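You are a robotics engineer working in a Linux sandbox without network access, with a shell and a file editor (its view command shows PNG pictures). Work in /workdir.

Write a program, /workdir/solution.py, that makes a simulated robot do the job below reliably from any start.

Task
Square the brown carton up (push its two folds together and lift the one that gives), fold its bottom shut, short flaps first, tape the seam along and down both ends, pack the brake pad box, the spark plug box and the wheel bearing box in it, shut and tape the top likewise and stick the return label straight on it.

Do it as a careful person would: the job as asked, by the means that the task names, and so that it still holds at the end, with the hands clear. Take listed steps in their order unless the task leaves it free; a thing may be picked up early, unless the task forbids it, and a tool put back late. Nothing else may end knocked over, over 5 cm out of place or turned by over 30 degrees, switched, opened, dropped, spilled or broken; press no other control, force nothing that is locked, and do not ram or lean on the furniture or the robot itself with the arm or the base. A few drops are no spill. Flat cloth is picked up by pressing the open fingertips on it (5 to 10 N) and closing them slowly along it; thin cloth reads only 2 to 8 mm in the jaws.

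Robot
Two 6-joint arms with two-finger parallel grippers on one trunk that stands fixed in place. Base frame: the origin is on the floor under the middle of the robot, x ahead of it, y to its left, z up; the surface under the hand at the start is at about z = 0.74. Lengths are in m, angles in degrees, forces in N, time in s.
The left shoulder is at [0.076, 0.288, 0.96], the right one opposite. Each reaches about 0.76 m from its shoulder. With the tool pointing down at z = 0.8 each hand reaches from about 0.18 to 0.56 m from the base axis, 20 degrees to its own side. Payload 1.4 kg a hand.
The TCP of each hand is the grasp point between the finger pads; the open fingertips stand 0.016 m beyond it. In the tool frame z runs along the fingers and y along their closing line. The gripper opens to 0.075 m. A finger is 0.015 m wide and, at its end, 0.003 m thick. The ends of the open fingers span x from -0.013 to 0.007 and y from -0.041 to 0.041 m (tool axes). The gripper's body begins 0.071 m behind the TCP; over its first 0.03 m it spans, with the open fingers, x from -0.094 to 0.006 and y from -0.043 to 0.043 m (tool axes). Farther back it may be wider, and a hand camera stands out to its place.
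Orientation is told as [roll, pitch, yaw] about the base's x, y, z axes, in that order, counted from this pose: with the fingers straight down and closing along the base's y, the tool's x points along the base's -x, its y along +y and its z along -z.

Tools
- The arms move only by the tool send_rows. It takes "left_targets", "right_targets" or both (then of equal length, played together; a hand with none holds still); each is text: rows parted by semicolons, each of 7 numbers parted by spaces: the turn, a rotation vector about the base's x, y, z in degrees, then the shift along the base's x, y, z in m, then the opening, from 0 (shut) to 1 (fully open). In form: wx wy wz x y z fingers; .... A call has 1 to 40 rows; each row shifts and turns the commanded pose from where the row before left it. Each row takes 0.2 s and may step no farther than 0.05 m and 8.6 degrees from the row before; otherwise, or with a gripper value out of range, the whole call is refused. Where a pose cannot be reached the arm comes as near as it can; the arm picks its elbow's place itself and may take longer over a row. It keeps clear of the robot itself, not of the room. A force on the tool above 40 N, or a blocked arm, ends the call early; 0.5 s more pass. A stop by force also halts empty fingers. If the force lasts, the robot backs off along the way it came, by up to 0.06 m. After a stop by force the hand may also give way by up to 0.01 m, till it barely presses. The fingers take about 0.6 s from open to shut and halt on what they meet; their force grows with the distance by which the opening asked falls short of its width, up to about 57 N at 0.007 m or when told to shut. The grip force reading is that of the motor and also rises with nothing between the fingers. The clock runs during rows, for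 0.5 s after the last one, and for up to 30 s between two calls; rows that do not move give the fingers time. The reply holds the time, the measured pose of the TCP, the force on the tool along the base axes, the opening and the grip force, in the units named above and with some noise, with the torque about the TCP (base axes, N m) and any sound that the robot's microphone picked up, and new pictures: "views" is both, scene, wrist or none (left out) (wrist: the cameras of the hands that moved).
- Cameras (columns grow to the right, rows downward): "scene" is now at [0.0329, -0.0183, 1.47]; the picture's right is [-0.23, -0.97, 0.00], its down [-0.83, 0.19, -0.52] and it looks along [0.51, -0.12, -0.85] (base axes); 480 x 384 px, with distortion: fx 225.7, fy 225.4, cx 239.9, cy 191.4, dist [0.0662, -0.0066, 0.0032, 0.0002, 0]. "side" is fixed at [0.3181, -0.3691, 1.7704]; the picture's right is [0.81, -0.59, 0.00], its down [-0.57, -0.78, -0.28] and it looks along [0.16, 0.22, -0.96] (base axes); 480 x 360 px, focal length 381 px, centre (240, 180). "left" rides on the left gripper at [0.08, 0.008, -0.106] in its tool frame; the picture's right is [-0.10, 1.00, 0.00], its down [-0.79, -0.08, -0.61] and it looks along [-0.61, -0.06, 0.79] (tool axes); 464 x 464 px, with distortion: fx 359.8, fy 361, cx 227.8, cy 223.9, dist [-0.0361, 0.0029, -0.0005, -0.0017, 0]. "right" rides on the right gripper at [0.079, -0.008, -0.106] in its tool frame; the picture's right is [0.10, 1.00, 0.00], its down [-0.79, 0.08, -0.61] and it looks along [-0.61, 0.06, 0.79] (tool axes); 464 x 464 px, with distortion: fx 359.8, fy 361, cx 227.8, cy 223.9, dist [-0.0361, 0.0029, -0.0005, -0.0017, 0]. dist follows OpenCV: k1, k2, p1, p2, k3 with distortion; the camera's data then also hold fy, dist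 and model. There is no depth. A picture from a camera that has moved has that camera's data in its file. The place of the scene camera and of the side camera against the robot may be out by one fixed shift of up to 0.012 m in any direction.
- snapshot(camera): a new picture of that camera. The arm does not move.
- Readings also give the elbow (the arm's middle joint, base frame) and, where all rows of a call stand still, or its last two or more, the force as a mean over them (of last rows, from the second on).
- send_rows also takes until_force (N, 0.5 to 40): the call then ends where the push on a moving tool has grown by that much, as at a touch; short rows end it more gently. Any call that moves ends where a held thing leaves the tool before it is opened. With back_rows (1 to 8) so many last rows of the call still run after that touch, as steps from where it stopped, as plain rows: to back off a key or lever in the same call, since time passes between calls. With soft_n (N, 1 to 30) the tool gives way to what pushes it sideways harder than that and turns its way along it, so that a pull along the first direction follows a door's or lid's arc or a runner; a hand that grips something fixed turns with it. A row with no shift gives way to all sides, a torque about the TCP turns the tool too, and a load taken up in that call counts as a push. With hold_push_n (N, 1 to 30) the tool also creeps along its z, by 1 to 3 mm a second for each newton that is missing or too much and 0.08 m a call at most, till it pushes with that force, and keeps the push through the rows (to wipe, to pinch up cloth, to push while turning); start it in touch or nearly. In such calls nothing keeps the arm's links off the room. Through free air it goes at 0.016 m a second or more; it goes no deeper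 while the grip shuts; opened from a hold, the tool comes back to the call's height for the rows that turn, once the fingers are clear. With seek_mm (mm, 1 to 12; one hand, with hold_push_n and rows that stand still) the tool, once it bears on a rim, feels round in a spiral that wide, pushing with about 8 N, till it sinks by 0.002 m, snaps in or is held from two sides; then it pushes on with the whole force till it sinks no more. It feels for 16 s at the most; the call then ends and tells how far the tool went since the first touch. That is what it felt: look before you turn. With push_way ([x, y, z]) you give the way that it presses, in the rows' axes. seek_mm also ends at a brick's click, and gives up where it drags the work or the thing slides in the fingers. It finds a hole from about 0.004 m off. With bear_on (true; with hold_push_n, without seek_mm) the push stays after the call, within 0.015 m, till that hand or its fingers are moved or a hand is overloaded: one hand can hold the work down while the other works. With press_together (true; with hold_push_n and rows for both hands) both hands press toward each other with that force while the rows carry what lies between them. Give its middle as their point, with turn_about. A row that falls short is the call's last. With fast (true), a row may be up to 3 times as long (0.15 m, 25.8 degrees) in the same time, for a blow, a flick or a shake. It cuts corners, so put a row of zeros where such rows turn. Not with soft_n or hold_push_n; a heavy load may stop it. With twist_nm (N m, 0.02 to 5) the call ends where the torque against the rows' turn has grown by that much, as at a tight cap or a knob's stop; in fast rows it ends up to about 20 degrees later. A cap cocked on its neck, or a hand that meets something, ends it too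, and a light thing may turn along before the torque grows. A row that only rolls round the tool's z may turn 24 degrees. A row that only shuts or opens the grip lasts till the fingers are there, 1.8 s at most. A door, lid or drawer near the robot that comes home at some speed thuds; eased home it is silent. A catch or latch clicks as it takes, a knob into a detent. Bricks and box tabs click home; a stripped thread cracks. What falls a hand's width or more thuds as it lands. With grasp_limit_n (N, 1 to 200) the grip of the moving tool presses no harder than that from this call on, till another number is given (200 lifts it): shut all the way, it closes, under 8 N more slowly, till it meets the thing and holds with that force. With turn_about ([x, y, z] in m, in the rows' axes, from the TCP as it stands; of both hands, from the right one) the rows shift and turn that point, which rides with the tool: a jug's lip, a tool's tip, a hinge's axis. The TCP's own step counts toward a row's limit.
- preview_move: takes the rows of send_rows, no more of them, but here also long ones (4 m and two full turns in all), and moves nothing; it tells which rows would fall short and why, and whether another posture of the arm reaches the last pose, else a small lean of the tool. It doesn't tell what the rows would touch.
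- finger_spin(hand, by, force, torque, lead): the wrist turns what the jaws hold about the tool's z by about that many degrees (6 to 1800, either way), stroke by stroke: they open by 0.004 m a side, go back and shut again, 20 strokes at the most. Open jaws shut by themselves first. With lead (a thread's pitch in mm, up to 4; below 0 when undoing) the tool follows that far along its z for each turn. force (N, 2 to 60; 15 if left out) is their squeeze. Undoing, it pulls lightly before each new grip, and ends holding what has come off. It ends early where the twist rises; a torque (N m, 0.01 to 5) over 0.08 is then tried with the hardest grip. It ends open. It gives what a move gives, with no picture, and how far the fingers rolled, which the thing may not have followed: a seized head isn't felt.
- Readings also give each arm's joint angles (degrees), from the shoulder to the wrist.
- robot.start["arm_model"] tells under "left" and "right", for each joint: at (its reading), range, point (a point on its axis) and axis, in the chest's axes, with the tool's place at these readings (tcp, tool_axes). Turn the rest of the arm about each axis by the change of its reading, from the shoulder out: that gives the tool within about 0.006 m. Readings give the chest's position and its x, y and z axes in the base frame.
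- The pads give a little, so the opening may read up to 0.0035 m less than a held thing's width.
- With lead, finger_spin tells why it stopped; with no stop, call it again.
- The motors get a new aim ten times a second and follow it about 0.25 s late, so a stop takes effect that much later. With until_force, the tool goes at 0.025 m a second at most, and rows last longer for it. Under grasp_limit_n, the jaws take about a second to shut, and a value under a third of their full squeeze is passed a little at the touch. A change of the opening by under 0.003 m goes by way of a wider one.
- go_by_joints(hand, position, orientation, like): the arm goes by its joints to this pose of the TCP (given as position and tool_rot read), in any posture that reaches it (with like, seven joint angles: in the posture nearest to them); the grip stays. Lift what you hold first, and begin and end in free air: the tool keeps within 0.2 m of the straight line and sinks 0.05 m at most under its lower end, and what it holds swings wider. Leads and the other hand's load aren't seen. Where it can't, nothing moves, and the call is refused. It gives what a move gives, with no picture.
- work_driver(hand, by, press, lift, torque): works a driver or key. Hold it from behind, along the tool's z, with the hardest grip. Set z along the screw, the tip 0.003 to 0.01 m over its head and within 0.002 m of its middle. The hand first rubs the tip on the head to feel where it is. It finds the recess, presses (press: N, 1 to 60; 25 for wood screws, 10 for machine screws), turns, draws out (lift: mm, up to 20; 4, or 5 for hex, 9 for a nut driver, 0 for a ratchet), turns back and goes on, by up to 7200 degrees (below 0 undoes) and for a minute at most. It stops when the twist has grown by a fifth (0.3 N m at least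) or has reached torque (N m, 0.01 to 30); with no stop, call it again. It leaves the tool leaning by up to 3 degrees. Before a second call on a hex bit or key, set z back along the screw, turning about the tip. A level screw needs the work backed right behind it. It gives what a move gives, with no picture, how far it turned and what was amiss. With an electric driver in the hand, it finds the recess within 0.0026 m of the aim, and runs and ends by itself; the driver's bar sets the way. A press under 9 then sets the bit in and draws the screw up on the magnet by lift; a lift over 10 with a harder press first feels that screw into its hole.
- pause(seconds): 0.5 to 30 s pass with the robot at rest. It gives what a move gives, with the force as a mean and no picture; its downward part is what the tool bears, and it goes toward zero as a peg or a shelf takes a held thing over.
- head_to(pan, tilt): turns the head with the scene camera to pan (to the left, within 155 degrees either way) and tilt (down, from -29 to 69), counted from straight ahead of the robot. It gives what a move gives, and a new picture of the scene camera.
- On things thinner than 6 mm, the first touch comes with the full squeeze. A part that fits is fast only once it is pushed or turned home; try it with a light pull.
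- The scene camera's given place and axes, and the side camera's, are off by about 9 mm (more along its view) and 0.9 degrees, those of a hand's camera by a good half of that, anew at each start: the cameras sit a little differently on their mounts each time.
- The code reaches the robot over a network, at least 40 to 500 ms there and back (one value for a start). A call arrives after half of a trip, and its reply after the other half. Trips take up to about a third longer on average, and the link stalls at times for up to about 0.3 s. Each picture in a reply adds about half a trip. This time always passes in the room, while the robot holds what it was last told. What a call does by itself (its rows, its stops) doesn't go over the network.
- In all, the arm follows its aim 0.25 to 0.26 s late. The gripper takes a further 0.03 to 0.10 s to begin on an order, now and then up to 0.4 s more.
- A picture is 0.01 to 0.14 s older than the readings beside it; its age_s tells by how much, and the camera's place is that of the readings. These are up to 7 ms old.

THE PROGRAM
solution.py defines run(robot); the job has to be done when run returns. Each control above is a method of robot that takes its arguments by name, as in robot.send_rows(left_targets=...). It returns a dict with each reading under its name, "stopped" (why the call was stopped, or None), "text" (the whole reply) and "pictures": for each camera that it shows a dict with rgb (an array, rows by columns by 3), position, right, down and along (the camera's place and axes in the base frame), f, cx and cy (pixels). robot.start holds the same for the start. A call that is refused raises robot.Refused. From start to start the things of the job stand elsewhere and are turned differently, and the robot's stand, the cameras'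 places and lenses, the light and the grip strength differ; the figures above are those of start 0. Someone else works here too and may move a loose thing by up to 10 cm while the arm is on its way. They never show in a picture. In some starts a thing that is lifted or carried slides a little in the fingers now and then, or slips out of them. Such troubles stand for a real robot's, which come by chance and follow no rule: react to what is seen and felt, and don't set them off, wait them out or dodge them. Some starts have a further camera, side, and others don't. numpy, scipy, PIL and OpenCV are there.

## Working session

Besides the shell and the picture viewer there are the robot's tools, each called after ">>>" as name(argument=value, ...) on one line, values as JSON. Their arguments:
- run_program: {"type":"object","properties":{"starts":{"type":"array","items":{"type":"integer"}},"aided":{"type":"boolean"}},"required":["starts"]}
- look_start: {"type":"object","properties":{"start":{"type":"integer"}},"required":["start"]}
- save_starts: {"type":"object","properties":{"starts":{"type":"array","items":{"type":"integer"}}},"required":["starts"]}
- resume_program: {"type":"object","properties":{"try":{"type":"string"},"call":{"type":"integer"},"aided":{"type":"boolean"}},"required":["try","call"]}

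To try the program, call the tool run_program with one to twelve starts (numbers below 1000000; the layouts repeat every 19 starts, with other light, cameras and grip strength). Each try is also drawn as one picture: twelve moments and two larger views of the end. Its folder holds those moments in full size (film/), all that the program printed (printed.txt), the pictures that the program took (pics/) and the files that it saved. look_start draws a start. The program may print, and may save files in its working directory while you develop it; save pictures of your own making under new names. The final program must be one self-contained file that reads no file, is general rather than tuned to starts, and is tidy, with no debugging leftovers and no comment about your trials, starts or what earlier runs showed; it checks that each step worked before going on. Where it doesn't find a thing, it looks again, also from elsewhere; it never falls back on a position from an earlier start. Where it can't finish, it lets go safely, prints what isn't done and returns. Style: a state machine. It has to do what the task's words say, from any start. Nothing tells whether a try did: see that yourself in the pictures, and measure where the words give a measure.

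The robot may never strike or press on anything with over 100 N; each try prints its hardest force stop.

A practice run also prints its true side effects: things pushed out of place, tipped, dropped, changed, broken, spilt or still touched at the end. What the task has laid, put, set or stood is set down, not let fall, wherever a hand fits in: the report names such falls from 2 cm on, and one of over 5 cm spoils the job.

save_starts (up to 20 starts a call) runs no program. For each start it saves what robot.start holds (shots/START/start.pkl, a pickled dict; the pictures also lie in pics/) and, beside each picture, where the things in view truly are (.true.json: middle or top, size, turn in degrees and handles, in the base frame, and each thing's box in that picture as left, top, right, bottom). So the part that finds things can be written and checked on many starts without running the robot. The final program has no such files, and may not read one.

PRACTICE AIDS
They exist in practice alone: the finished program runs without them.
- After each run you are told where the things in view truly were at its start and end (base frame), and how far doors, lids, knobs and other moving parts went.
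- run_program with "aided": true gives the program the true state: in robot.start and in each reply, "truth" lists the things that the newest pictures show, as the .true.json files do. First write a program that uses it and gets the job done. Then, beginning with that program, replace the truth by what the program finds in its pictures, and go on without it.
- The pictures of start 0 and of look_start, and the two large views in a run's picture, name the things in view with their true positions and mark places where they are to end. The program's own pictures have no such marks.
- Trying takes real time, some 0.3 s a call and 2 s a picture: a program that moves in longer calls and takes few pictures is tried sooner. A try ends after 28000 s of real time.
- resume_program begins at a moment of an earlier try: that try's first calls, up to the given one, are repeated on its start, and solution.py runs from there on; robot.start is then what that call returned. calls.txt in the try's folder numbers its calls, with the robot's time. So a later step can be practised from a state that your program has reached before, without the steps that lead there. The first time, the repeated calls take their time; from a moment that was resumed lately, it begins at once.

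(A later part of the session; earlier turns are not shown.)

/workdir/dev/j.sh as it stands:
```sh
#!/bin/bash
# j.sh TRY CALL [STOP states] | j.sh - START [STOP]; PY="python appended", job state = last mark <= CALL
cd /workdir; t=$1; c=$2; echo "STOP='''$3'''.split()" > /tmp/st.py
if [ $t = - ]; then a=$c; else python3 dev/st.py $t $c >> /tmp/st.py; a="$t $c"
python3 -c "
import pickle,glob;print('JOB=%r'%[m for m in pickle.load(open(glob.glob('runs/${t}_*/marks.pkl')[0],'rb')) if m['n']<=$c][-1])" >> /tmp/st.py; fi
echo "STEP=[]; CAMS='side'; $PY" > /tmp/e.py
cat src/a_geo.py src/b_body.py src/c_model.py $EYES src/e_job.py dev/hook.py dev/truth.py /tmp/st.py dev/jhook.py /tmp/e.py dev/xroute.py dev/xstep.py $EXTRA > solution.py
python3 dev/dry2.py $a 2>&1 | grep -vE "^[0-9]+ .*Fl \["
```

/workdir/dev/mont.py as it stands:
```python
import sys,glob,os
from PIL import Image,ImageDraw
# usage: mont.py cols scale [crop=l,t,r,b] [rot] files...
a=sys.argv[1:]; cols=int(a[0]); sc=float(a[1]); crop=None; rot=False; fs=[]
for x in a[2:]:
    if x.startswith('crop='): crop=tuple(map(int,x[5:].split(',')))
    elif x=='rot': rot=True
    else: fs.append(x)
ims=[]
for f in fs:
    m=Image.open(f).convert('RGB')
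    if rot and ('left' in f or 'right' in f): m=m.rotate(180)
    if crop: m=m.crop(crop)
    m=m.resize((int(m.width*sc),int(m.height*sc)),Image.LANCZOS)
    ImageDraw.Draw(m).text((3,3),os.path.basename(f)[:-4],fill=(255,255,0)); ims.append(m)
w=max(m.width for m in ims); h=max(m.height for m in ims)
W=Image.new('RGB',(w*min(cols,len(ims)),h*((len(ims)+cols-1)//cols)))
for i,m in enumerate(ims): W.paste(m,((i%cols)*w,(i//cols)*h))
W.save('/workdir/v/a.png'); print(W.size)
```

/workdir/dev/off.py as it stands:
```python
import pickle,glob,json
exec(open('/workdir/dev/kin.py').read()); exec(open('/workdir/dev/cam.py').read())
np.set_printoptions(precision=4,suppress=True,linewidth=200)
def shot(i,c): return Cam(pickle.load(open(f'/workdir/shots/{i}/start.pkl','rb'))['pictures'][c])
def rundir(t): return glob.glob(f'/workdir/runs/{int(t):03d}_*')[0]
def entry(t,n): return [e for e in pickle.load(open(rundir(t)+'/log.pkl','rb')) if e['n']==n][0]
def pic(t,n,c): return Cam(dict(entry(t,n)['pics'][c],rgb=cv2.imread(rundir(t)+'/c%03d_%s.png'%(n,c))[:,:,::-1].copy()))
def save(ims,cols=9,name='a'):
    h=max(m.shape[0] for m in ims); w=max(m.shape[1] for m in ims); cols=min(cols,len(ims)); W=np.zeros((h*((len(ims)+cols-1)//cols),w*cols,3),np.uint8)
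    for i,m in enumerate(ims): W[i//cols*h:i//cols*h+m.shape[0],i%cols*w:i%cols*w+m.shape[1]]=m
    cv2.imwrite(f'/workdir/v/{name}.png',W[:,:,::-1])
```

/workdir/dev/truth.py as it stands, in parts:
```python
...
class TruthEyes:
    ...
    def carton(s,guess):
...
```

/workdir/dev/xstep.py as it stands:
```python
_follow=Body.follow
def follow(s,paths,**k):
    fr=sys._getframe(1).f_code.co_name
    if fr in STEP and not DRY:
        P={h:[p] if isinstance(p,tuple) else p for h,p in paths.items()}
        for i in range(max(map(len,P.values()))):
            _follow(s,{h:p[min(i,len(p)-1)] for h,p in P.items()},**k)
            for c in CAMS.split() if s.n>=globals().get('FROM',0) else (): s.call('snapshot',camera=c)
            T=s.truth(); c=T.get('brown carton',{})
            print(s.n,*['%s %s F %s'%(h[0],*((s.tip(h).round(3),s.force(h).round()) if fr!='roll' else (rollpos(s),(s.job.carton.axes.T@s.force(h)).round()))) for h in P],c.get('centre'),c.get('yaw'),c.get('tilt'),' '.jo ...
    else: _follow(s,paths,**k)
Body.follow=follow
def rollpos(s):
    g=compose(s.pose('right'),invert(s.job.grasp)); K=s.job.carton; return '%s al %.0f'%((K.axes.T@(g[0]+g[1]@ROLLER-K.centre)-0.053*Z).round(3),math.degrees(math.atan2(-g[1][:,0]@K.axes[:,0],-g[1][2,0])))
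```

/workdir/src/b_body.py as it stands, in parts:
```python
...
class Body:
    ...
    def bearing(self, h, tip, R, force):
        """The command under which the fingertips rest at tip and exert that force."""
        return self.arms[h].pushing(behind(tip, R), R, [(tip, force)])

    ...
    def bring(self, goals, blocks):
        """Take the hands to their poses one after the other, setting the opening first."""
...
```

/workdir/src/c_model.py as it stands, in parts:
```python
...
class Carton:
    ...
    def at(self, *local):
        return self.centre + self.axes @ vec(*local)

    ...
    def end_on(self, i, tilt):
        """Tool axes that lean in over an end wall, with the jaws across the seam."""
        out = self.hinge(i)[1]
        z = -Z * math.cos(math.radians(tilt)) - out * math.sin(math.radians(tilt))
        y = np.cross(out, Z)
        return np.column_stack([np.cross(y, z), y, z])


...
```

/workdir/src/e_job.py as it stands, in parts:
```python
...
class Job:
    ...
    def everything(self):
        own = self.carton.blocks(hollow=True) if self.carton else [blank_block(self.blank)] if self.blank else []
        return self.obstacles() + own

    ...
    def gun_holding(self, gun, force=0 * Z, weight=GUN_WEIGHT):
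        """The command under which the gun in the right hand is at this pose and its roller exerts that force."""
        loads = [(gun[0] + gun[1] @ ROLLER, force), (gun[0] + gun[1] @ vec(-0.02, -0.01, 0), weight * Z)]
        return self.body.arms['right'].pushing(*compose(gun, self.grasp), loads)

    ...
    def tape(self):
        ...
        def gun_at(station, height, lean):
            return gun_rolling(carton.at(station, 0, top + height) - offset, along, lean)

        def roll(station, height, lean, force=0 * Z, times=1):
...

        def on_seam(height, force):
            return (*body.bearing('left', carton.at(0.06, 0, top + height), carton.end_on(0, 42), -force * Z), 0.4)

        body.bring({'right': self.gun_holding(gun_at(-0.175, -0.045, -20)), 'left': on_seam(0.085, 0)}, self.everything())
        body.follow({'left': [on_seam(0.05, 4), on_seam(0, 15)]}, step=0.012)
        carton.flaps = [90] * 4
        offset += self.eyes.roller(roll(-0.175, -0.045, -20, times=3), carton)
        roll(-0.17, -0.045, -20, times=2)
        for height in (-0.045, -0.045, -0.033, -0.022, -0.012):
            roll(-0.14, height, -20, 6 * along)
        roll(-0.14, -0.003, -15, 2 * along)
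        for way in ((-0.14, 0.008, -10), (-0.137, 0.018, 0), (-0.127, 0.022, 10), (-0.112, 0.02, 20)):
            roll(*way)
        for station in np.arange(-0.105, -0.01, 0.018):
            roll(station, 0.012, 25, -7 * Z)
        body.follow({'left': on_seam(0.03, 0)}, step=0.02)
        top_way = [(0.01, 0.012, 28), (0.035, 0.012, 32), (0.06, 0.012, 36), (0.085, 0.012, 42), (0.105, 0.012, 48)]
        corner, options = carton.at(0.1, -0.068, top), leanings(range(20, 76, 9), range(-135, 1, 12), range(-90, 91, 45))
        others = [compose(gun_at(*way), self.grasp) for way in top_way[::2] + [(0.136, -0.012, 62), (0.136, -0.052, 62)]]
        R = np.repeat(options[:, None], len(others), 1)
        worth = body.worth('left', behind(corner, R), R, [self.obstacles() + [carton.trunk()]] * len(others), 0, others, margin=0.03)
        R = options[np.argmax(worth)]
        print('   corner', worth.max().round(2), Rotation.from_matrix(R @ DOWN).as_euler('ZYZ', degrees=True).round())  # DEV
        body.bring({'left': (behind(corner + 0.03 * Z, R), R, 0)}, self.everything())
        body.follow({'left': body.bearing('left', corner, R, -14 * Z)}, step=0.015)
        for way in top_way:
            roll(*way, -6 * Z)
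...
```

```bash
cd /workdir && ls runs/056*/ | head -50; ls runs/039*/ | head -80 | tr '\n' ' '; cat dev/cam.py
```

```text
c124_scene.png
c137_scene.png
c151_scene.png
c152_left.png
calls.txt
film
film.png
log.pkl
marks.pkl
pics
printed.txt
solution.py
c254_right.png c257_left.png c258_scene.png calls.txt film film.png log.pkl pics printed.txt solution.py class Cam:
    def __init__(s,p):
        s.rgb=p.get('rgb'); s.p=np.array(p['position'],float)
        u,_,vt=np.linalg.svd(np.array([p['right'],p['down'],p['along']],float)); s.R=u@vt
        s.f=np.array([p['f'],p.get('fy',p['f'])]); s.c=np.array([p['cx'],p['cy']]); s.k=np.array(p.get('dist',[0]*5),float)
    def proj(s,P):
        v=(np.asarray(P,float)-s.p)@s.R.T; z=np.maximum(v[...,2],1e-3); x=v[...,0]/z; y=v[...,1]/z; r=x*x+y*y; k=s.k
        d=1+k[0]*r+k[1]*r*r+k[4]*r**3
        return np.stack([x*d+2*k[2]*x*y+k[3]*(r+2*x*x),y*d+k[2]*(r+2*y*y)+2*k[3]*x*y],-1)*s.f+s.c
    def ray(s,uv):
        uv=np.asarray(uv,float); K=np.array([[s.f[0],0,s.c[0]],[0,s.f[1],s.c[1]],[0,0,1]])
        n=cv2.undistortPoints(uv.reshape(-1,1,2),K,s.k).reshape(-1,2)
        return (np.c_[n,np.ones(len(n))]@s.R).reshape(*uv.shape[:-1],3)
    def hit(s,uv,z):
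        d=s.ray(uv); return s.p+d*((z-s.p[2])/d[...,2:3])
    def plan(s,o,ex,ey,n,m):
        i,j=np.mgrid[0:n,0:m]; uv=s.proj(np.asarray(o)+i[...,None]*np.asarray(ex)+j[...,None]*np.asarray(ey)).astype(np.float32)
        return cv2.remap(s.rgb,uv[...,0],uv[...,1],cv2.INTER_CUBIC)
```

```bash
cd /workdir && python3 dev/mont.py 2 1.3 runs/056*/c151_scene.png runs/056*/c152_left.png runs/039*/c258_scene.png runs/039*/c254_right.png
```

```text
(1248, 1206)
```

View /workdir/v/a.png

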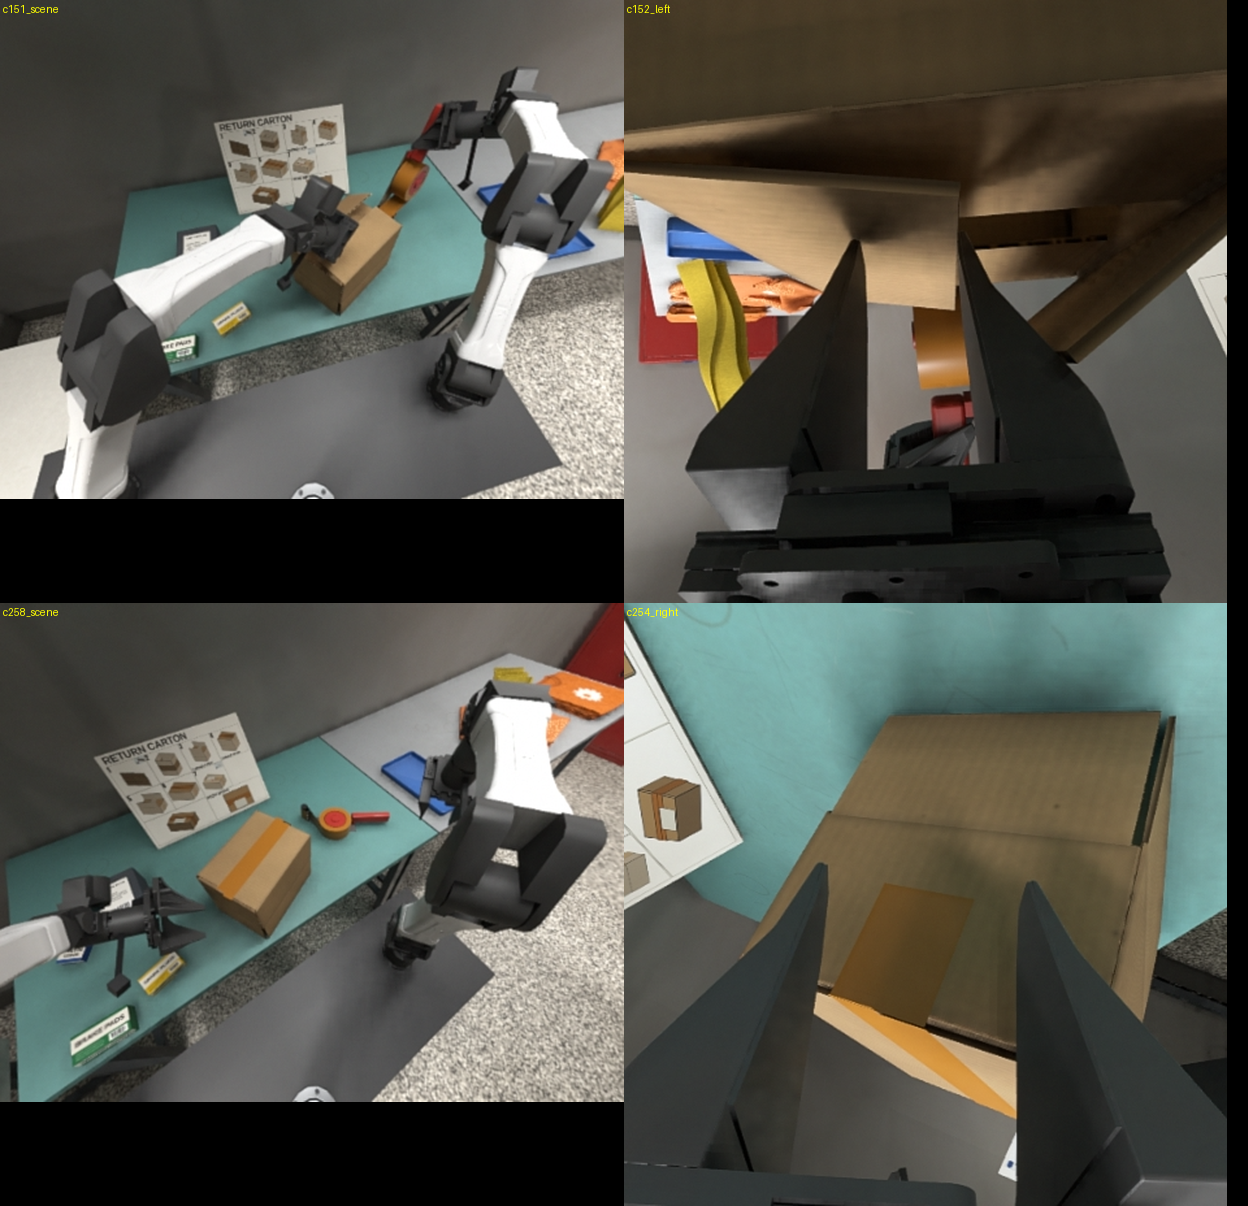

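```bash
cd /workdir && python3 - <<'E'
s=open('src/e_job.py').read()
s=s.replace("""        def on_seam(height, force):
            return (*body.bearing('left', carton.at(0.06, 0, top + height), carton.end_on(0, 42), -force * Z), 0.4)

        body.bring({'right': self.gun_holding(gun_at(-0.175, -0.045, -20)), 'left': on_seam(0.085, 0)}, self.everything())
        body.follow({'left': [on_seam(0.05, 4), on_seam(0, 15)]}, step=0.012)
""","""        def on_seam(height, force, opening=0.5, back=0.0):
            return (*body.bearing('left', carton.at(0.08 + back, 0, top + height), carton.end_on(0, 43), -force * Z), opening)

        body.bring({'right': self.gun_holding(gun_at(-0.175, -0.045, -20)), 'left': on_seam(0.08, 0, 1)}, self.everything())
        body.follow({'left': [on_seam(0.045, 4, 1), on_seam(0.02, 9, 1), on_seam(0.005, 13, 0.8), on_seam(0, 15)]}, step=0.012)
""")
s=s.replace("""        for way in ((-0.14, 0.008, -10), (-0.137, 0.018, 0), (-0.127, 0.022, 10), (-0.112, 0.02, 20)):
            roll(*way)
        for station in np.arange(-0.105, -0.01, 0.018):
            roll(station, 0.012, 25, -7 * Z)
        body.follow({'left': on_seam(0.03, 0)}, step=0.02)
        top_way = [(0.01, 0.012, 28),""","""        for way in ((-0.14, 0.008, -10), (-0.137, 0.018, 0), (-0.127, 0.022, 8), (-0.112, 0.02, 15)):
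            roll(*way)
        for station in np.arange(-0.105, -0.02, 0.018):
            roll(station, 0.012, 16, -7 * Z)
        body.follow({'left': on_seam(0.03, 0, back=0.04)}, step=0.02)
        top_way = [(-0.012, 0.012, 22), (0.01, 0.012, 28),""")
s=s.replace("top_way[::2] +","top_way[1::2] +")
open('src/e_job.py','w').write(s)
E
PY="STEP=['roll']; FROM=147" dev/j.sh 056 144 turn_over
```

```text
## 144 tape
   corner 0.82 [ 81.  65. 180.]
## 201 turn_over
```

>>> resume_program(try="056_start14", call=144, aided=true)

```text
start 14: the program ran to its end; ended at 307 s after 1 calls; force stops 0; side effects: none; picture: runs/057_start14/film.png
truly, at the start (base frame, m): brown carton middle [0.46, -0.06, 0.742], turned -90.0 degrees; brake pad box middle [0.321, 0.267, 0.757], turned -93.0 degrees; brown carton inside top [0.415, -0.06, 0.828], turned -90.0 degrees; spark plug box middle [0.365, 0.119, 0.753], turned -65.0 degrees; wheel bearing box middle [0.545, 0.323, 0.752], turned 61.0 degrees; return label middle [0.585, 0.19, 0.815], turned -90.0 degrees; brown carton front bottom flap middle [0.366, -0.06, 0.742], turned to 0.0 degrees (shut 90.0, open 0.0); brown carton left bottom flap middle [0.37, -0.025, 0.749], turned to 0.0 degrees (shut 90.0, open 0.0); brown carton back bottom flap middle [0.366, -0.23, 0.752], turned to 0.0 degrees (shut 90.0, open 0.0); brown carton left wall middle [0.46, -0.025, 0.749], turned to 2.0 degrees (shut 90.0, open 0.0); brown carton back wall middle [0.46, -0.23, 0.752], turned to 178.0 degrees (shut 90.0, open 0.0); brown carton left top flap middle [0.55, -0.025, 0.749], turned to 0.0 degrees (shut 90.0, open 0.0); brown carton front top flap middle [0.554, -0.06, 0.742], turned to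 0.0 degrees (shut 90.0, open 0.0); label feeder middle [0.611, 0.19, 0.777], turned -90.0 degrees; brown carton back top flap middle [0.554, -0.23, 0.752], turned to 0.0 degrees (shut 90.0, open 0.0)
truly, at the end (base frame, m): brown carton middle [0.333, -0.228, 0.876], turned -56.0 degrees; brake pad box middle [0.321, 0.267, 0.757], turned -93.0 degrees; brown carton inside top [0.405, -0.179, 0.921], turned -56.0 degrees; spark plug box middle [0.365, 0.12, 0.753], turned -66.0 degrees; wheel bearing box middle [0.545, 0.323, 0.752], turned 61.0 degrees; return label middle [0.585, 0.19, 0.815], turned -90.0 degrees; brown carton right bottom flap middle [0.452, -0.246, 0.921], turned to 93.2 degrees (shut 90.0, open 0.0); brown carton back bottom flap middle [0.454, -0.152, 0.956], turned to 47.6 degrees (shut 90.0, open 0.0); brown carton front bottom flap middle [0.362, -0.208, 0.953], turned to 53.1 degrees (shut 90.0, open 0.0); brown carton right top flap middle [0.474, -0.281, 0.787], turned to 1.5 degrees (shut 90.0, open 0.0); red tape gun middle [0.571, -0.651, 0.767], turned 160.0 degrees; brown carton back wall middle [0.48, -0.134, 0.876], turned to 91.8 degrees (shut 90.0, open 0.0); yellow filter element middle [0.02, 0.875, 0.769], turned 0.0 degrees; brown carton left bottom flap middle [0.362, -0.117, 0.922], turned to 91.2 degrees (shut 90.0, open 0.0); brown carton back top flap middle [0.48, -0.134, 0.783], turned to 0.3 degrees (shut 90.0, open 0.0); brown carton front top flap middle [0.333, -0.228, 0.783], turned to -0.0 degrees (shut 90.0, open 0.0)
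truly, parts that move: brown carton front bottom flap turns from 90 (shut) to 0 (open) degrees: 0 at the start, 0 to 53.4 on the way, 53.1 at the end; brown carton left bottom flap turns from 90 (shut) to 0 (open) degrees: 0 at the start, 0 to 91.6 on the way, 91.2 at the end; brown carton back bottom flap turns from 90 (shut) to 0 (open) degrees: 0 at the start, 0 to 47.8 on the way, 47.6 at the end; brown carton left wall turns from 90 (shut) to 0 (open) degrees: 2 at the start, 2 to 2 on the way, 2 at the end; brown carton back wall turns from 90 (shut) to 0 (open) degrees: 178 at the start, 89.7 to 178 on the way, 91.8 at the end; brown carton left top flap turns from 90 (shut) to 0 (open) degrees: 0 at the start, 0 to 0 on the way, 0 at the end; brown carton front top flap turns from 90 (shut) to 0 (open) degrees: 0 at the start, 0 to 0 on the way, -0 at the end; brown carton back top flap turns from 90 (shut) to 0 (open) degrees: 0 at the start, 0 to 0.3 on the way, 0.3 at the end
## 144 tape
   >> 145 : thud
TROUBLE 145 a move was cut short: stopped in row 24 (right hand): the held thing left the tool; the commanded pose is now the measured one [] [982, 385, 349, 1159, 264]
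```

```bash
cd /workdir && ls runs/057*/film; cat runs/057*/calls.txt | tail -5 | cut -c1-300; python3 - <<'E'
exec(open('dev/off.py').read())
for t,n in ((56,144),(57,145),(56,145)):
    e=entry(t,n); print(t,n,e['r']['text'][:900]); print()
E
```

```text
00_269s.png
01_269s.png
02_284s.png
03_284s.png
04_284s.png
05_284s.png
06_301s.png
07_301s.png
08_301s.png
09_301s.png
10_307s.png
11_307s.png
141 296.2 s send_rows
142 297.1 s send_rows
143 298.6 s send_rows
144 300.7 s send_rows
145 307.2 s send_rows
56 144 t: 300.7
left_position: [0.171, 0.552, 1.0157]
left_tool_rot: [0.2, -14.6, 60.6]
left_ft_force: [0.3, 1.0, 0.4]
left_ft_torque: [0.04, 0.04, 0.0]
left_opening: 0.0482
left_gripper_force: 0.0
left_joint angles: [-66.1, -2.6, 0.0, 98.3, 69.8, 88.8, -5.4]
left_elbow: [0.0632, 0.3092, 1.2228]
right_position: [0.4711, -0.5815, 0.7965]
right_tool_rot: [-2.1, 19.6, -147.9]
right_ft_force: [0.8, 0.1, -5.7]
right_ft_torque: [-0.23, 0.19, -0.03]
right_opening: 0.0214
right_gripper_force: 51.1
right_joint angles: [-45.6, 55.7, 0.0, 70.5, 51.6, 70.4, 102.3]
right_elbow: [0.2253, -0.4709, 1.1112]
right joints allow a turn about the tool's z of: [10.0, -230.0]
chest position: [-0.0001, 0.0001, 0.96]
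chest axes: [[1.0, 0.0, -0.0001], [0.0, 1.0, 0.0], [0.0001, 0.0, 1.0]]
head pan, tilt: [-14.9, 55.0]

57 145 t: 307.2
left_position: [0.1709, 0.5521, 1.0157]
left_tool_rot: [0.2, -14.6, 60.6]
left_ft_force: [0.1, 0.6, -1.5]
left_ft_torque: [0.01, -0.02, -0.01]
left_opening: 0.0482
left_gripper_force: 0.0
left_joint angles: [-66.1, -2.6, 0.0, 98.2, 69.9, 88.8, -5.4]
left_elbow: [0.063, 0.3074, 1.2223]
right_position: [0.578, -0.4497, 1.0787]
right_tool_rot: [52.8, -63.1, -16.3]
right_ft_force: [-0.6, 0.3, -1.5]
right_ft_torque: [-0.01, 0.0, 0.02]
right_opening: 0.0
right_gripper_force: 38.7
right_joint angles: [-31.9, 38.4, 0.0, 54.8, 38.6, 24.2, -17.3]
right_elbow: [0.2168, -0.398, 1.1696]
right joints allow a turn about the tool's z of: [140.0, -100.0]
chest position: [-0.0001, 0.0001, 0.96]
chest axes: [[1.0, 0.0, 0.0], [0.0, 1.0, 0.0], [0.0, 0.0, 1.0]]
head pan, tilt: [-14.9, 55.0]
heard: thud
stopped in row 24 (right hand): the held thing left the tool; the commanded pose is now the measure

56 145 t: 307.1
left_position: [0.1711, 0.5523, 1.0159]
left_tool_rot: [0.2, -14.6, 60.6]
left_ft_force: [1.1, 0.7, 0.3]
left_ft_torque: [-0.01, 0.02, 0.02]
left_opening: 0.0482
left_gripper_force: 0.2
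left_joint angles: [-66.1, -2.7, 0.0, 98.3, 69.8, 88.8, -5.4]
left_elbow: [0.0632, 0.3092, 1.2228]
right_position: [0.5791, -0.453, 1.0563]
right_tool_rot: [50.0, -60.5, -14.7]
right_ft_force: [2.1, -2.3, -4.3]
right_ft_torque: [-0.01, -0.15, 0.02]
right_opening: 0.0214
right_gripper_force: 50.8
right_joint angles: [-31.7, 40.0, 0.0, 55.1, 40.4, 26.4, -18.9]
right_elbow: [0.2183, -0.3997, 1.1597]
right joints allow a turn about the tool's z of: [140.0, -100.0]
chest position: [0.0, -0.0, 0.96]
chest axes: [[1.0, 0.0, -0.0001], [0.0, 1.0, 0.0001], [0.0001, -0.0001, 1.0]]
head pan, tilt: [-14.9, 55.0]
```

View /workdir/runs/057_start14/film.png

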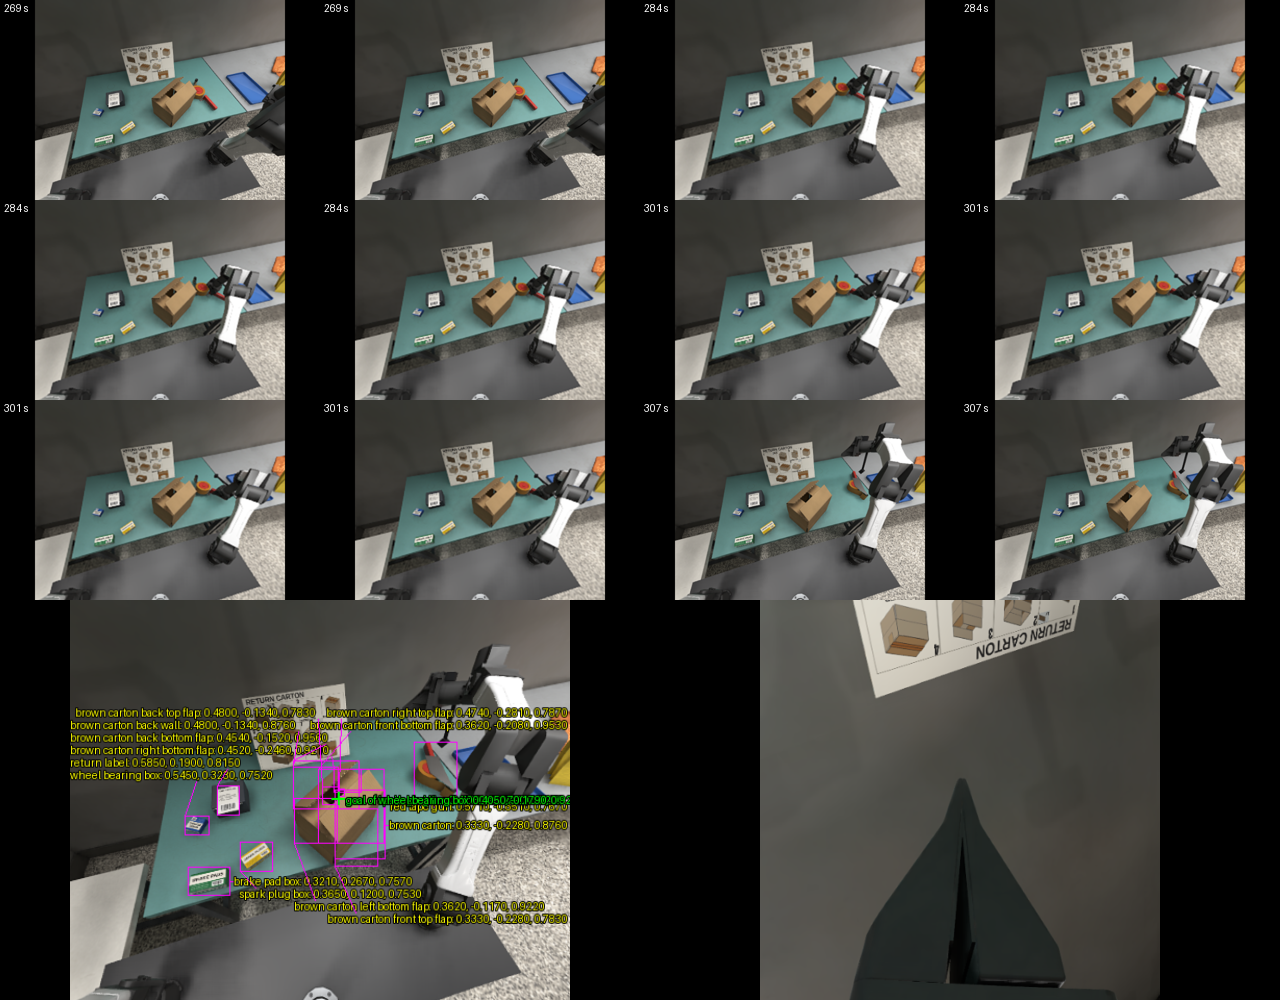

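>>> resume_program(try="056_start14", call=144, aided=true)

```text
start 14: the program ran to its end; ended at 412 s after 100 calls; force stops 0; side effects: none; picture: runs/058_start14/film.png
truly, at the start (base frame, m): brown carton middle [0.46, -0.06, 0.742], turned -90.0 degrees; brake pad box middle [0.321, 0.267, 0.757], turned -93.0 degrees; brown carton inside top [0.415, -0.06, 0.828], turned -90.0 degrees; spark plug box middle [0.365, 0.119, 0.753], turned -65.0 degrees; wheel bearing box middle [0.545, 0.323, 0.752], turned 61.0 degrees; return label middle [0.585, 0.19, 0.815], turned -90.0 degrees; brown carton front bottom flap middle [0.366, -0.06, 0.742], turned to 0.0 degrees (shut 90.0, open 0.0); brown carton left bottom flap middle [0.37, -0.025, 0.749], turned to 0.0 degrees (shut 90.0, open 0.0); brown carton back bottom flap middle [0.366, -0.23, 0.752], turned to 0.0 degrees (shut 90.0, open 0.0); brown carton left wall middle [0.46, -0.025, 0.749], turned to 2.0 degrees (shut 90.0, open 0.0); brown carton back wall middle [0.46, -0.23, 0.752], turned to 178.0 degrees (shut 90.0, open 0.0); brown carton left top flap middle [0.55, -0.025, 0.749], turned to 0.0 degrees (shut 90.0, open 0.0); brown carton front top flap middle [0.554, -0.06, 0.742], turned to 0.0 degrees (shut 90.0, open 0.0); label feeder middle [0.611, 0.19, 0.777], turned -90.0 degrees; brown carton back top flap middle [0.554, -0.23, 0.752], turned to 0.0 degrees (shut 90.0, open 0.0)
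truly, at the end (base frame, m): brown carton middle [0.37, -0.281, 0.876], turned -50.0 degrees; brake pad box middle [0.321, 0.267, 0.757], turned -93.0 degrees; brown carton inside top [0.436, -0.225, 0.921], turned -50.0 degrees; spark plug box middle [0.365, 0.12, 0.753], turned -66.0 degrees; wheel bearing box middle [0.545, 0.323, 0.752], turned 61.0 degrees; return label middle [0.585, 0.19, 0.815], turned -90.0 degrees; brown carton front bottom flap middle [0.403, -0.253, 0.927], turned to 90.1 degrees (shut 90.0, open 0.0); brown carton front top flap middle [0.37, -0.28, 0.783], turned to 1.3 degrees (shut 90.0, open 0.0); brown carton right bottom flap middle [0.49, -0.286, 0.921], turned to 93.5 degrees (shut 90.0, open 0.0); red tape gun middle [0.512, -0.544, 0.769], turned 32.0 degrees; brown carton left bottom flap middle [0.386, -0.168, 0.922], turned to 91.5 degrees (shut 90.0, open 0.0)
truly, parts that move: brown carton front bottom flap turns from 90 (shut) to 0 (open) degrees: 0 at the start, 0 to 90.2 on the way, 90.1 at the end; brown carton left bottom flap turns from 90 (shut) to 0 (open) degrees: 0 at the start, 0 to 91.6 on the way, 91.5 at the end; brown carton back bottom flap turns from 90 (shut) to 0 (open) degrees: 0 at the start, 0 to 90.4 on the way, 90.3 at the end; brown carton left wall turns from 90 (shut) to 0 (open) degrees: 2 at the start, 2 to 90.3 on the way, 87.7 at the end; brown carton back wall turns from 90 (shut) to 0 (open) degrees: 178 at the start, 89.7 to 178 on the way, 92.3 at the end; brown carton left top flap turns from 90 (shut) to 0 (open) degrees: 0 at the start, 0 to 0 on the way, 0 at the end; brown carton front top flap turns from 90 (shut) to 0 (open) degrees: 0 at the start, 0 to 1.9 on the way, 1.3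 at the end; brown carton back top flap turns from 90 (shut) to 0 (open) degrees: 0 at the start, 0 to 0.4 on the way, 0.4 at the end
.014] al 36 F [-0.  1.  0.] [0.351, -0.271, 0.876] -55.0 90 lbf 92 lw 88 bbf 90 bw 92 fbf 90 rbf 94
   >> 201 : rip
202 r [ 0.078 -0.009  0.014] al 42 F [-0.  0.  1.] [0.351, -0.271, 0.876] -55.0 90 lbf 92 lw 88 bbf 90 bw 92 fbf 90 rbf 94
   >> 203 : rip
204 r [ 0.1   -0.009  0.013] al 47 F [-0.  1.  2.] [0.351, -0.271, 0.876] -55.0 90 lbf 92 lw 88 bbf 90 bw 92 fbf 90 rbf 94
206 r [ 0.114 -0.013  0.015] al 51 F [-2. -0. -3.] [0.351, -0.271, 0.876] -55.0 90 lbf 92 lw 88 bbf 90 bw 92 fbf 90 rbf 94
208 r [ 0.121 -0.008  0.015] al 56 F [-1.  2. -4.] [0.351, -0.271, 0.876] -55.0 90 lbf 92 lw 88 bbf 90 bw 92 fbf 90 rbf 94
210 r [ 0.133 -0.011  0.008] al 60 F [-1.  1. -4.] [0.351, -0.271, 0.876] -55.0 90 lbf 92 lw 88 bbf 90 bw 92 fbf 90 rbf 94
212 r [ 0.139 -0.014 -0.008] al 60 F [-0. -0. -4.] [0.351, -0.271, 0.876] -55.0 90 lbf 92 lw 88 bbf 90 bw 92 fbf 90 rbf 94
   >> 213 : rip
214 r [ 0.132 -0.011 -0.015] al 61 F [ 5.  0. -2.] [0.354, -0.274, 0.876] -54.0 90 lbf 92 lw 88 bbf 90 bw 92 fbf 90 rbf 94
   >> 215 : rip
216 r [ 0.13  -0.01  -0.024] al 62 F [ 4.  0. -3.] [0.357, -0.275, 0.876] -54.0 90 lbf 92 lw 88 bbf 90 bw 92 fbf 90 rbf 94
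218 r [ 0.126 -0.005 -0.04 ] al 64 F [ 3.  1. -4.] [0.37, -0.28, 0.876] -50.0 90 lbf 92 lw 88 bbf 90 bw 92 fbf 90 rbf 94
   >> 219 : rip
220 r [ 0.125 -0.004 -0.05 ] al 63 F [ 4. -0. -3.] [0.37, -0.28, 0.876] -50.0 90 lbf 92 lw 88 bbf 90 bw 92 fbf 90 rbf 94
222 r [ 0.125 -0.012 -0.053] al 53 F [ 4. -0. -4.] [0.37, -0.28, 0.876] -50.0 90 lbf 92 lw 88 bbf 90 bw 92 fbf 90 rbf 94
   >> 223 : snap
224 r [ 0.126 -0.01  -0.055] al 43 F [ 4. -1. -4.] [0.37, -0.28, 0.876] -50.0 90 lbf 92 lw 88 bbf 90 bw 92 fbf 90 rbf 94
226 r [ 0.129 -0.012 -0.054] al 34 F [ 4.  0. -2.] [0.37, -0.28, 0.876] -50.0 90 lbf 92 lw 88 bbf 90 bw 92 fbf 90 rbf 94
228 r [ 0.147 -0.007 -0.061] al 25 F [ 2.  0. -4.] [0.37, -0.281, 0.876] -50.0 90 lbf 92 lw 88 bbf 90 bw 92 fbf 90 rbf 94
230 r [ 0.157 -0.007 -0.057] al 16 F [ 1.  0. -5.] [0.37, -0.281, 0.876] -50.0 90 lbf 92 lw 88 bbf 90 bw 92 fbf 90 rbf 94
232 r [ 0.17  -0.008 -0.054] al 8 F [ 1. -0. -5.] [0.37, -0.281, 0.876] -50.0 90 lbf 92 lw 88 bbf 90 bw 92 fbf 90 rbf 94
234 r [ 0.19   0.002 -0.057] al 8 F [-0.  2. -7.] [0.37, -0.281, 0.876] -50.0 90 lbf 92 lw 88 bbf 90 bw 92 fbf 90 rbf 94
236 r [ 0.212 -0.007 -0.041] al 8 F [-1.  1. -6.] [0.37, -0.281, 0.876] -50.0 90 lbf 92 lw 88 bbf 90 bw 92 fbf 90 rbf 94
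   carton [ 0.4351 -0.2264  0.876 ] h 130.0 tilt 90 [92. 94. 90. 90.] shear None legs [1]
## 244 turn_over
```

```bash
cd /workdir && head -62 runs/058*/printed.txt | cut -c1-130 | sed 's/ lbf.*lw/ lw/' | tr '\n' '~' | sed 's/~   >> [0-9]* :/ >>/g' | tr '~' '\n'; python3 dev/mont.py 4 1.6 crop=170,90,370,270 runs/058*/c{171,185,205,211,215,219,223,227,233,237}_side.png
```

```text
## 144 tape
149 r [-0.176 -0.    -0.047] al -20 F [-3. -1. -4.] [0.352, -0.273, 0.876] -55.0 90 lw 88 fbf 90 bbf 90 bw 92 rbf 94
151 r [-0.177  0.    -0.048] al -20 F [-4. -1. -3.] [0.352, -0.273, 0.876] -55.0 90 lw 88 fbf 90 bbf 90 bw 92 rbf 94
153 r [-0.176  0.001 -0.048] al -20 F [-5. -1. -3.] [0.352, -0.273, 0.876] -55.0 90 lw 88 fbf 90 bbf 90 bw 92 rbf 94
   roller off [0.0079 0.0092 0.0023]
157 r [-0.171 -0.005 -0.049] al -20 F [ 2.  1. -5.] [0.352, -0.273, 0.876] -55.0 90 lw 88 fbf 90 bbf 90 bw 92 rbf 94
159 r [-0.179 -0.009 -0.039] al -19 F [ 2.  1. -4.] [0.352, -0.273, 0.876] -55.0 90 lw 88 fbf 90 bbf 90 bw 92 rbf 94 >> rip
161 r [-0.138 -0.007 -0.053] al -23 F [-9. -0. -3.] [0.352, -0.273, 0.876] -55.0 90 lw 88 fbf 90 bbf 90 bw 92 rbf 94
163 r [-0.138 -0.009 -0.05 ] al -21 F [-9. -1. -3.] [0.352, -0.273, 0.876] -55.0 90 lw 88 fbf 90 bbf 90 bw 92 rbf 94 >> rip
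165 r [-0.138 -0.01  -0.041] al -20 F [-6. -0. -5.] [0.352, -0.273, 0.876] -55.0 90 lw 88 fbf 90 bbf 90 bw 92 rbf 94
167 r [-0.138 -0.01  -0.027] al -20 F [-5. -0. -7.] [0.352, -0.273, 0.876] -55.0 90 lw 88 fbf 90 bbf 90 bw 92 rbf 94 >> rip
169 r [-0.138 -0.01  -0.011] al -20 F [-4.  1. -7.] [0.352, -0.272, 0.876] -55.0 90 lw 88 fbf 90 bbf 90 bw 92 rbf 94
171 r [-0.127 -0.01   0.009] al -17 F [-4. -0. -1.] [0.352, -0.272, 0.876] -55.0 90 lw 88 fbf 90 bbf 90 bw 92 rbf 94
173 r [-0.138 -0.004  0.004] al -10 F [-3. -2. -3.] [0.352, -0.272, 0.876] -55.0 90 lw 88 fbf 90 bbf 90 bw 92 rbf 94
175 r [-0.141 -0.007  0.017] al 0 F [-1. -1. -2.] [0.352, -0.273, 0.876] -55.0 90 lw 88 fbf 90 bbf 90 bw 92 rbf 94
177 r [-0.128 -0.007  0.022] al 8 F [-2. -1. -2.] [0.352, -0.273, 0.876] -55.0 90 lw 88 fbf 90 bbf 90 bw 92 rbf 94
179 r [-0.115 -0.007  0.017] al 15 F [-2. -1. -2.] [0.352, -0.273, 0.876] -55.0 90 lw 88 fbf 90 bbf 90 bw 92 rbf 94 >> rip
181 r [-0.118 -0.006  0.013] al 17 F [-1. -0.  5.] [0.352, -0.273, 0.876] -55.0 90 lw 88 fbf 90 bbf 90 bw 92 rbf 94
183 r [-0.107 -0.01   0.013] al 18 F [-2. -2.  3.] [0.352, -0.272, 0.876] -55.0 90 lw 88 fbf 90 bbf 90 bw 92 rbf 94 >> rip
185 r [-0.085 -0.013  0.013] al 17 F [-2. -1.  2.] [0.352, -0.272, 0.876] -55.0 90 lw 88 fbf 90 bbf 90 bw 92 rbf 94 >> rip
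187 r [-0.06  -0.011  0.013] al 16 F [-1. -1.  3.] [0.352, -0.272, 0.876] -55.0 90 lw 88 fbf 90 bbf 90 bw 92 rbf 94 >> rip
189 r [-0.04  -0.009  0.013] al 16 F [-2. -0.  3.] [0.352, -0.273, 0.876] -55.0 90 lw 88 fbf 90 bbf 90 bw 92 rbf 94
   corner 0.88 [  81.   56. -135.] >> rip
194 r [-0.011 -0.008  0.014] al 21 F [-1. -1.  3.] [0.351, -0.271, 0.876] -55.0 90 lw 88 bbf 90 bw 92 fbf 90 rbf 94 >> rip
196 r [ 0.007 -0.008  0.015] al 27 F [-1. -1.  3.] [0.351, -0.271, 0.876] -55.0 90 lw 88 bbf 90 bw 92 fbf 90 rbf 94 >> rip
198 r [ 0.026 -0.007  0.015] al 32 F [-0. -2.  2.] [0.351, -0.271, 0.876] -55.0 90 lw 88 bbf 90 bw 92 fbf 90 rbf 94 >> rip
200 r [ 0.053 -0.005  0.014] al 36 F [-0.  1.  0.] [0.351, -0.271, 0.876] -55.0 90 lw 88 bbf 90 bw 92 fbf 90 rbf 94 >> rip
202 r [ 0.078 -0.009  0.014] al 42 F [-0.  0.  1.] [0.351, -0.271, 0.876] -55.0 90 lw 88 bbf 90 bw 92 fbf 90 rbf 94 >> rip
204 r [ 0.1   -0.009  0.013] al 47 F [-0.  1.  2.] [0.351, -0.271, 0.876] -55.0 90 lw 88 bbf 90 bw 92 fbf 90 rbf 94
206 r [ 0.114 -0.013  0.015] al 51 F [-2. -0. -3.] [0.351, -0.271, 0.876] -55.0 90 lw 88 bbf 90 bw 92 fbf 90 rbf 94
208 r [ 0.121 -0.008  0.015] al 56 F [-1.  2. -4.] [0.351, -0.271, 0.876] -55.0 90 lw 88 bbf 90 bw 92 fbf 90 rbf 94
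210 r [ 0.133 -0.011  0.008] al 60 F [-1.  1. -4.] [0.351, -0.271, 0.876] -55.0 90 lw 88 bbf 90 bw 92 fbf 90 rbf 94
212 r [ 0.139 -0.014 -0.008] al 60 F [-0. -0. -4.] [0.351, -0.271, 0.876] -55.0 90 lw 88 bbf 90 bw 92 fbf 90 rbf 94 >> rip
214 r [ 0.132 -0.011 -0.015] al 61 F [ 5.  0. -2.] [0.354, -0.274, 0.876] -54.0 90 lw 88 bbf 90 bw 92 fbf 90 rbf 94 >> rip
216 r [ 0.13  -0.01  -0.024] al 62 F [ 4.  0. -3.] [0.357, -0.275, 0.876] -54.0 90 lw 88 bbf 90 bw 92 fbf 90 rbf 94
218 r [ 0.126 -0.005 -0.04 ] al 64 F [ 3.  1. -4.] [0.37, -0.28, 0.876] -50.0 90 lw 88 bbf 90 bw 92 fbf 90 rbf 94 >> rip
220 r [ 0.125 -0.004 -0.05 ] al 63 F [ 4. -0. -3.] [0.37, -0.28, 0.876] -50.0 90 lw 88 bbf 90 bw 92 fbf 90 rbf 94
222 r [ 0.125 -0.012 -0.053] al 53 F [ 4. -0. -4.] [0.37, -0.28, 0.876] -50.0 90 lw 88 bbf 90 bw 92 fbf 90 rbf 94 >> snap
224 r [ 0.126 -0.01  -0.055] al 43 F [ 4. -1. -4.] [0.37, -0.28, 0.876] -50.0 90 lw 88 bbf 90 bw 92 fbf 90 rbf 94
226 r [ 0.129 -0.012 -0.054] al 34 F [ 4.  0. -2.] [0.37, -0.28, 0.876] -50.0 90 lw 88 bbf 90 bw 92 fbf 90 rbf 94
228 r [ 0.147 -0.007 -0.061] al 25 F [ 2.  0. -4.] [0.37, -0.281, 0.876] -50.0 90 lw 88 bbf 90 bw 92 fbf 90 rbf 94
230 r [ 0.157 -0.007 -0.057] al 16 F [ 1.  0. -5.] [0.37, -0.281, 0.876] -50.0 90 lw 88 bbf 90 bw 92 fbf 90 rbf 94
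232 r [ 0.17  -0.008 -0.054] al 8 F [ 1. -0. -5.] [0.37, -0.281, 0.876] -50.0 90 lw 88 bbf 90 bw 92 fbf 90 rbf 94
234 r [ 0.19   0.002 -0.057] al 8 F [-0.  2. -7.] [0.37, -0.281, 0.876] -50.0 90 lw 88 bbf 90 bw 92 fbf 90 rbf 94
236 r [ 0.212 -0.007 -0.041] al 8 F [-1.  1. -6.] [0.37, -0.281, 0.876] -50.0 90 lw 88 bbf 90 bw 92 fbf 90 rbf 94Traceback (most recent call last):
  File "/workdir/dev/mont.py", line 11, in <module>
    m=Image.open(f).convert('RGB')
      ~~~~~~~~~~^^^
    fp = builtins.open(filename, "rb")
FileNotFoundError: [Errno 2] No such file or directory: 'runs/058*/c205_side.png'
```

View /workdir/v/a.png

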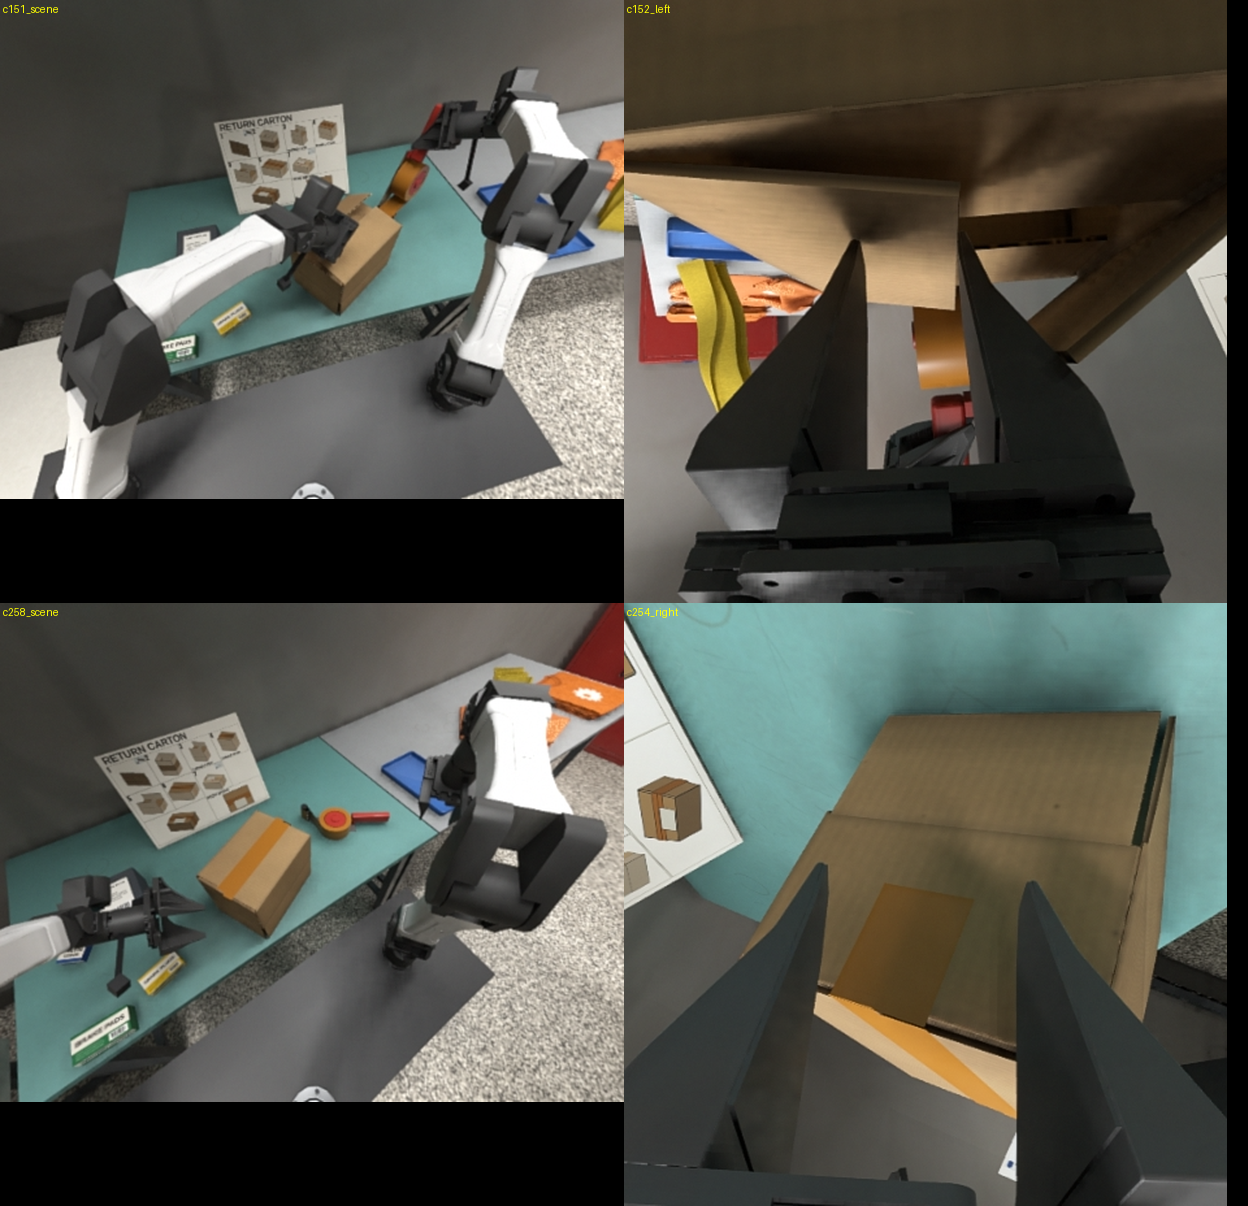

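```bash
cd /workdir && python3 dev/mont.py 4 1.6 crop=170,90,370,270 runs/058*/c{171,185,204,212,216,220,224,236}_side.png runs/058*/c244_scene.png
```

```text
(1280, 864)
```

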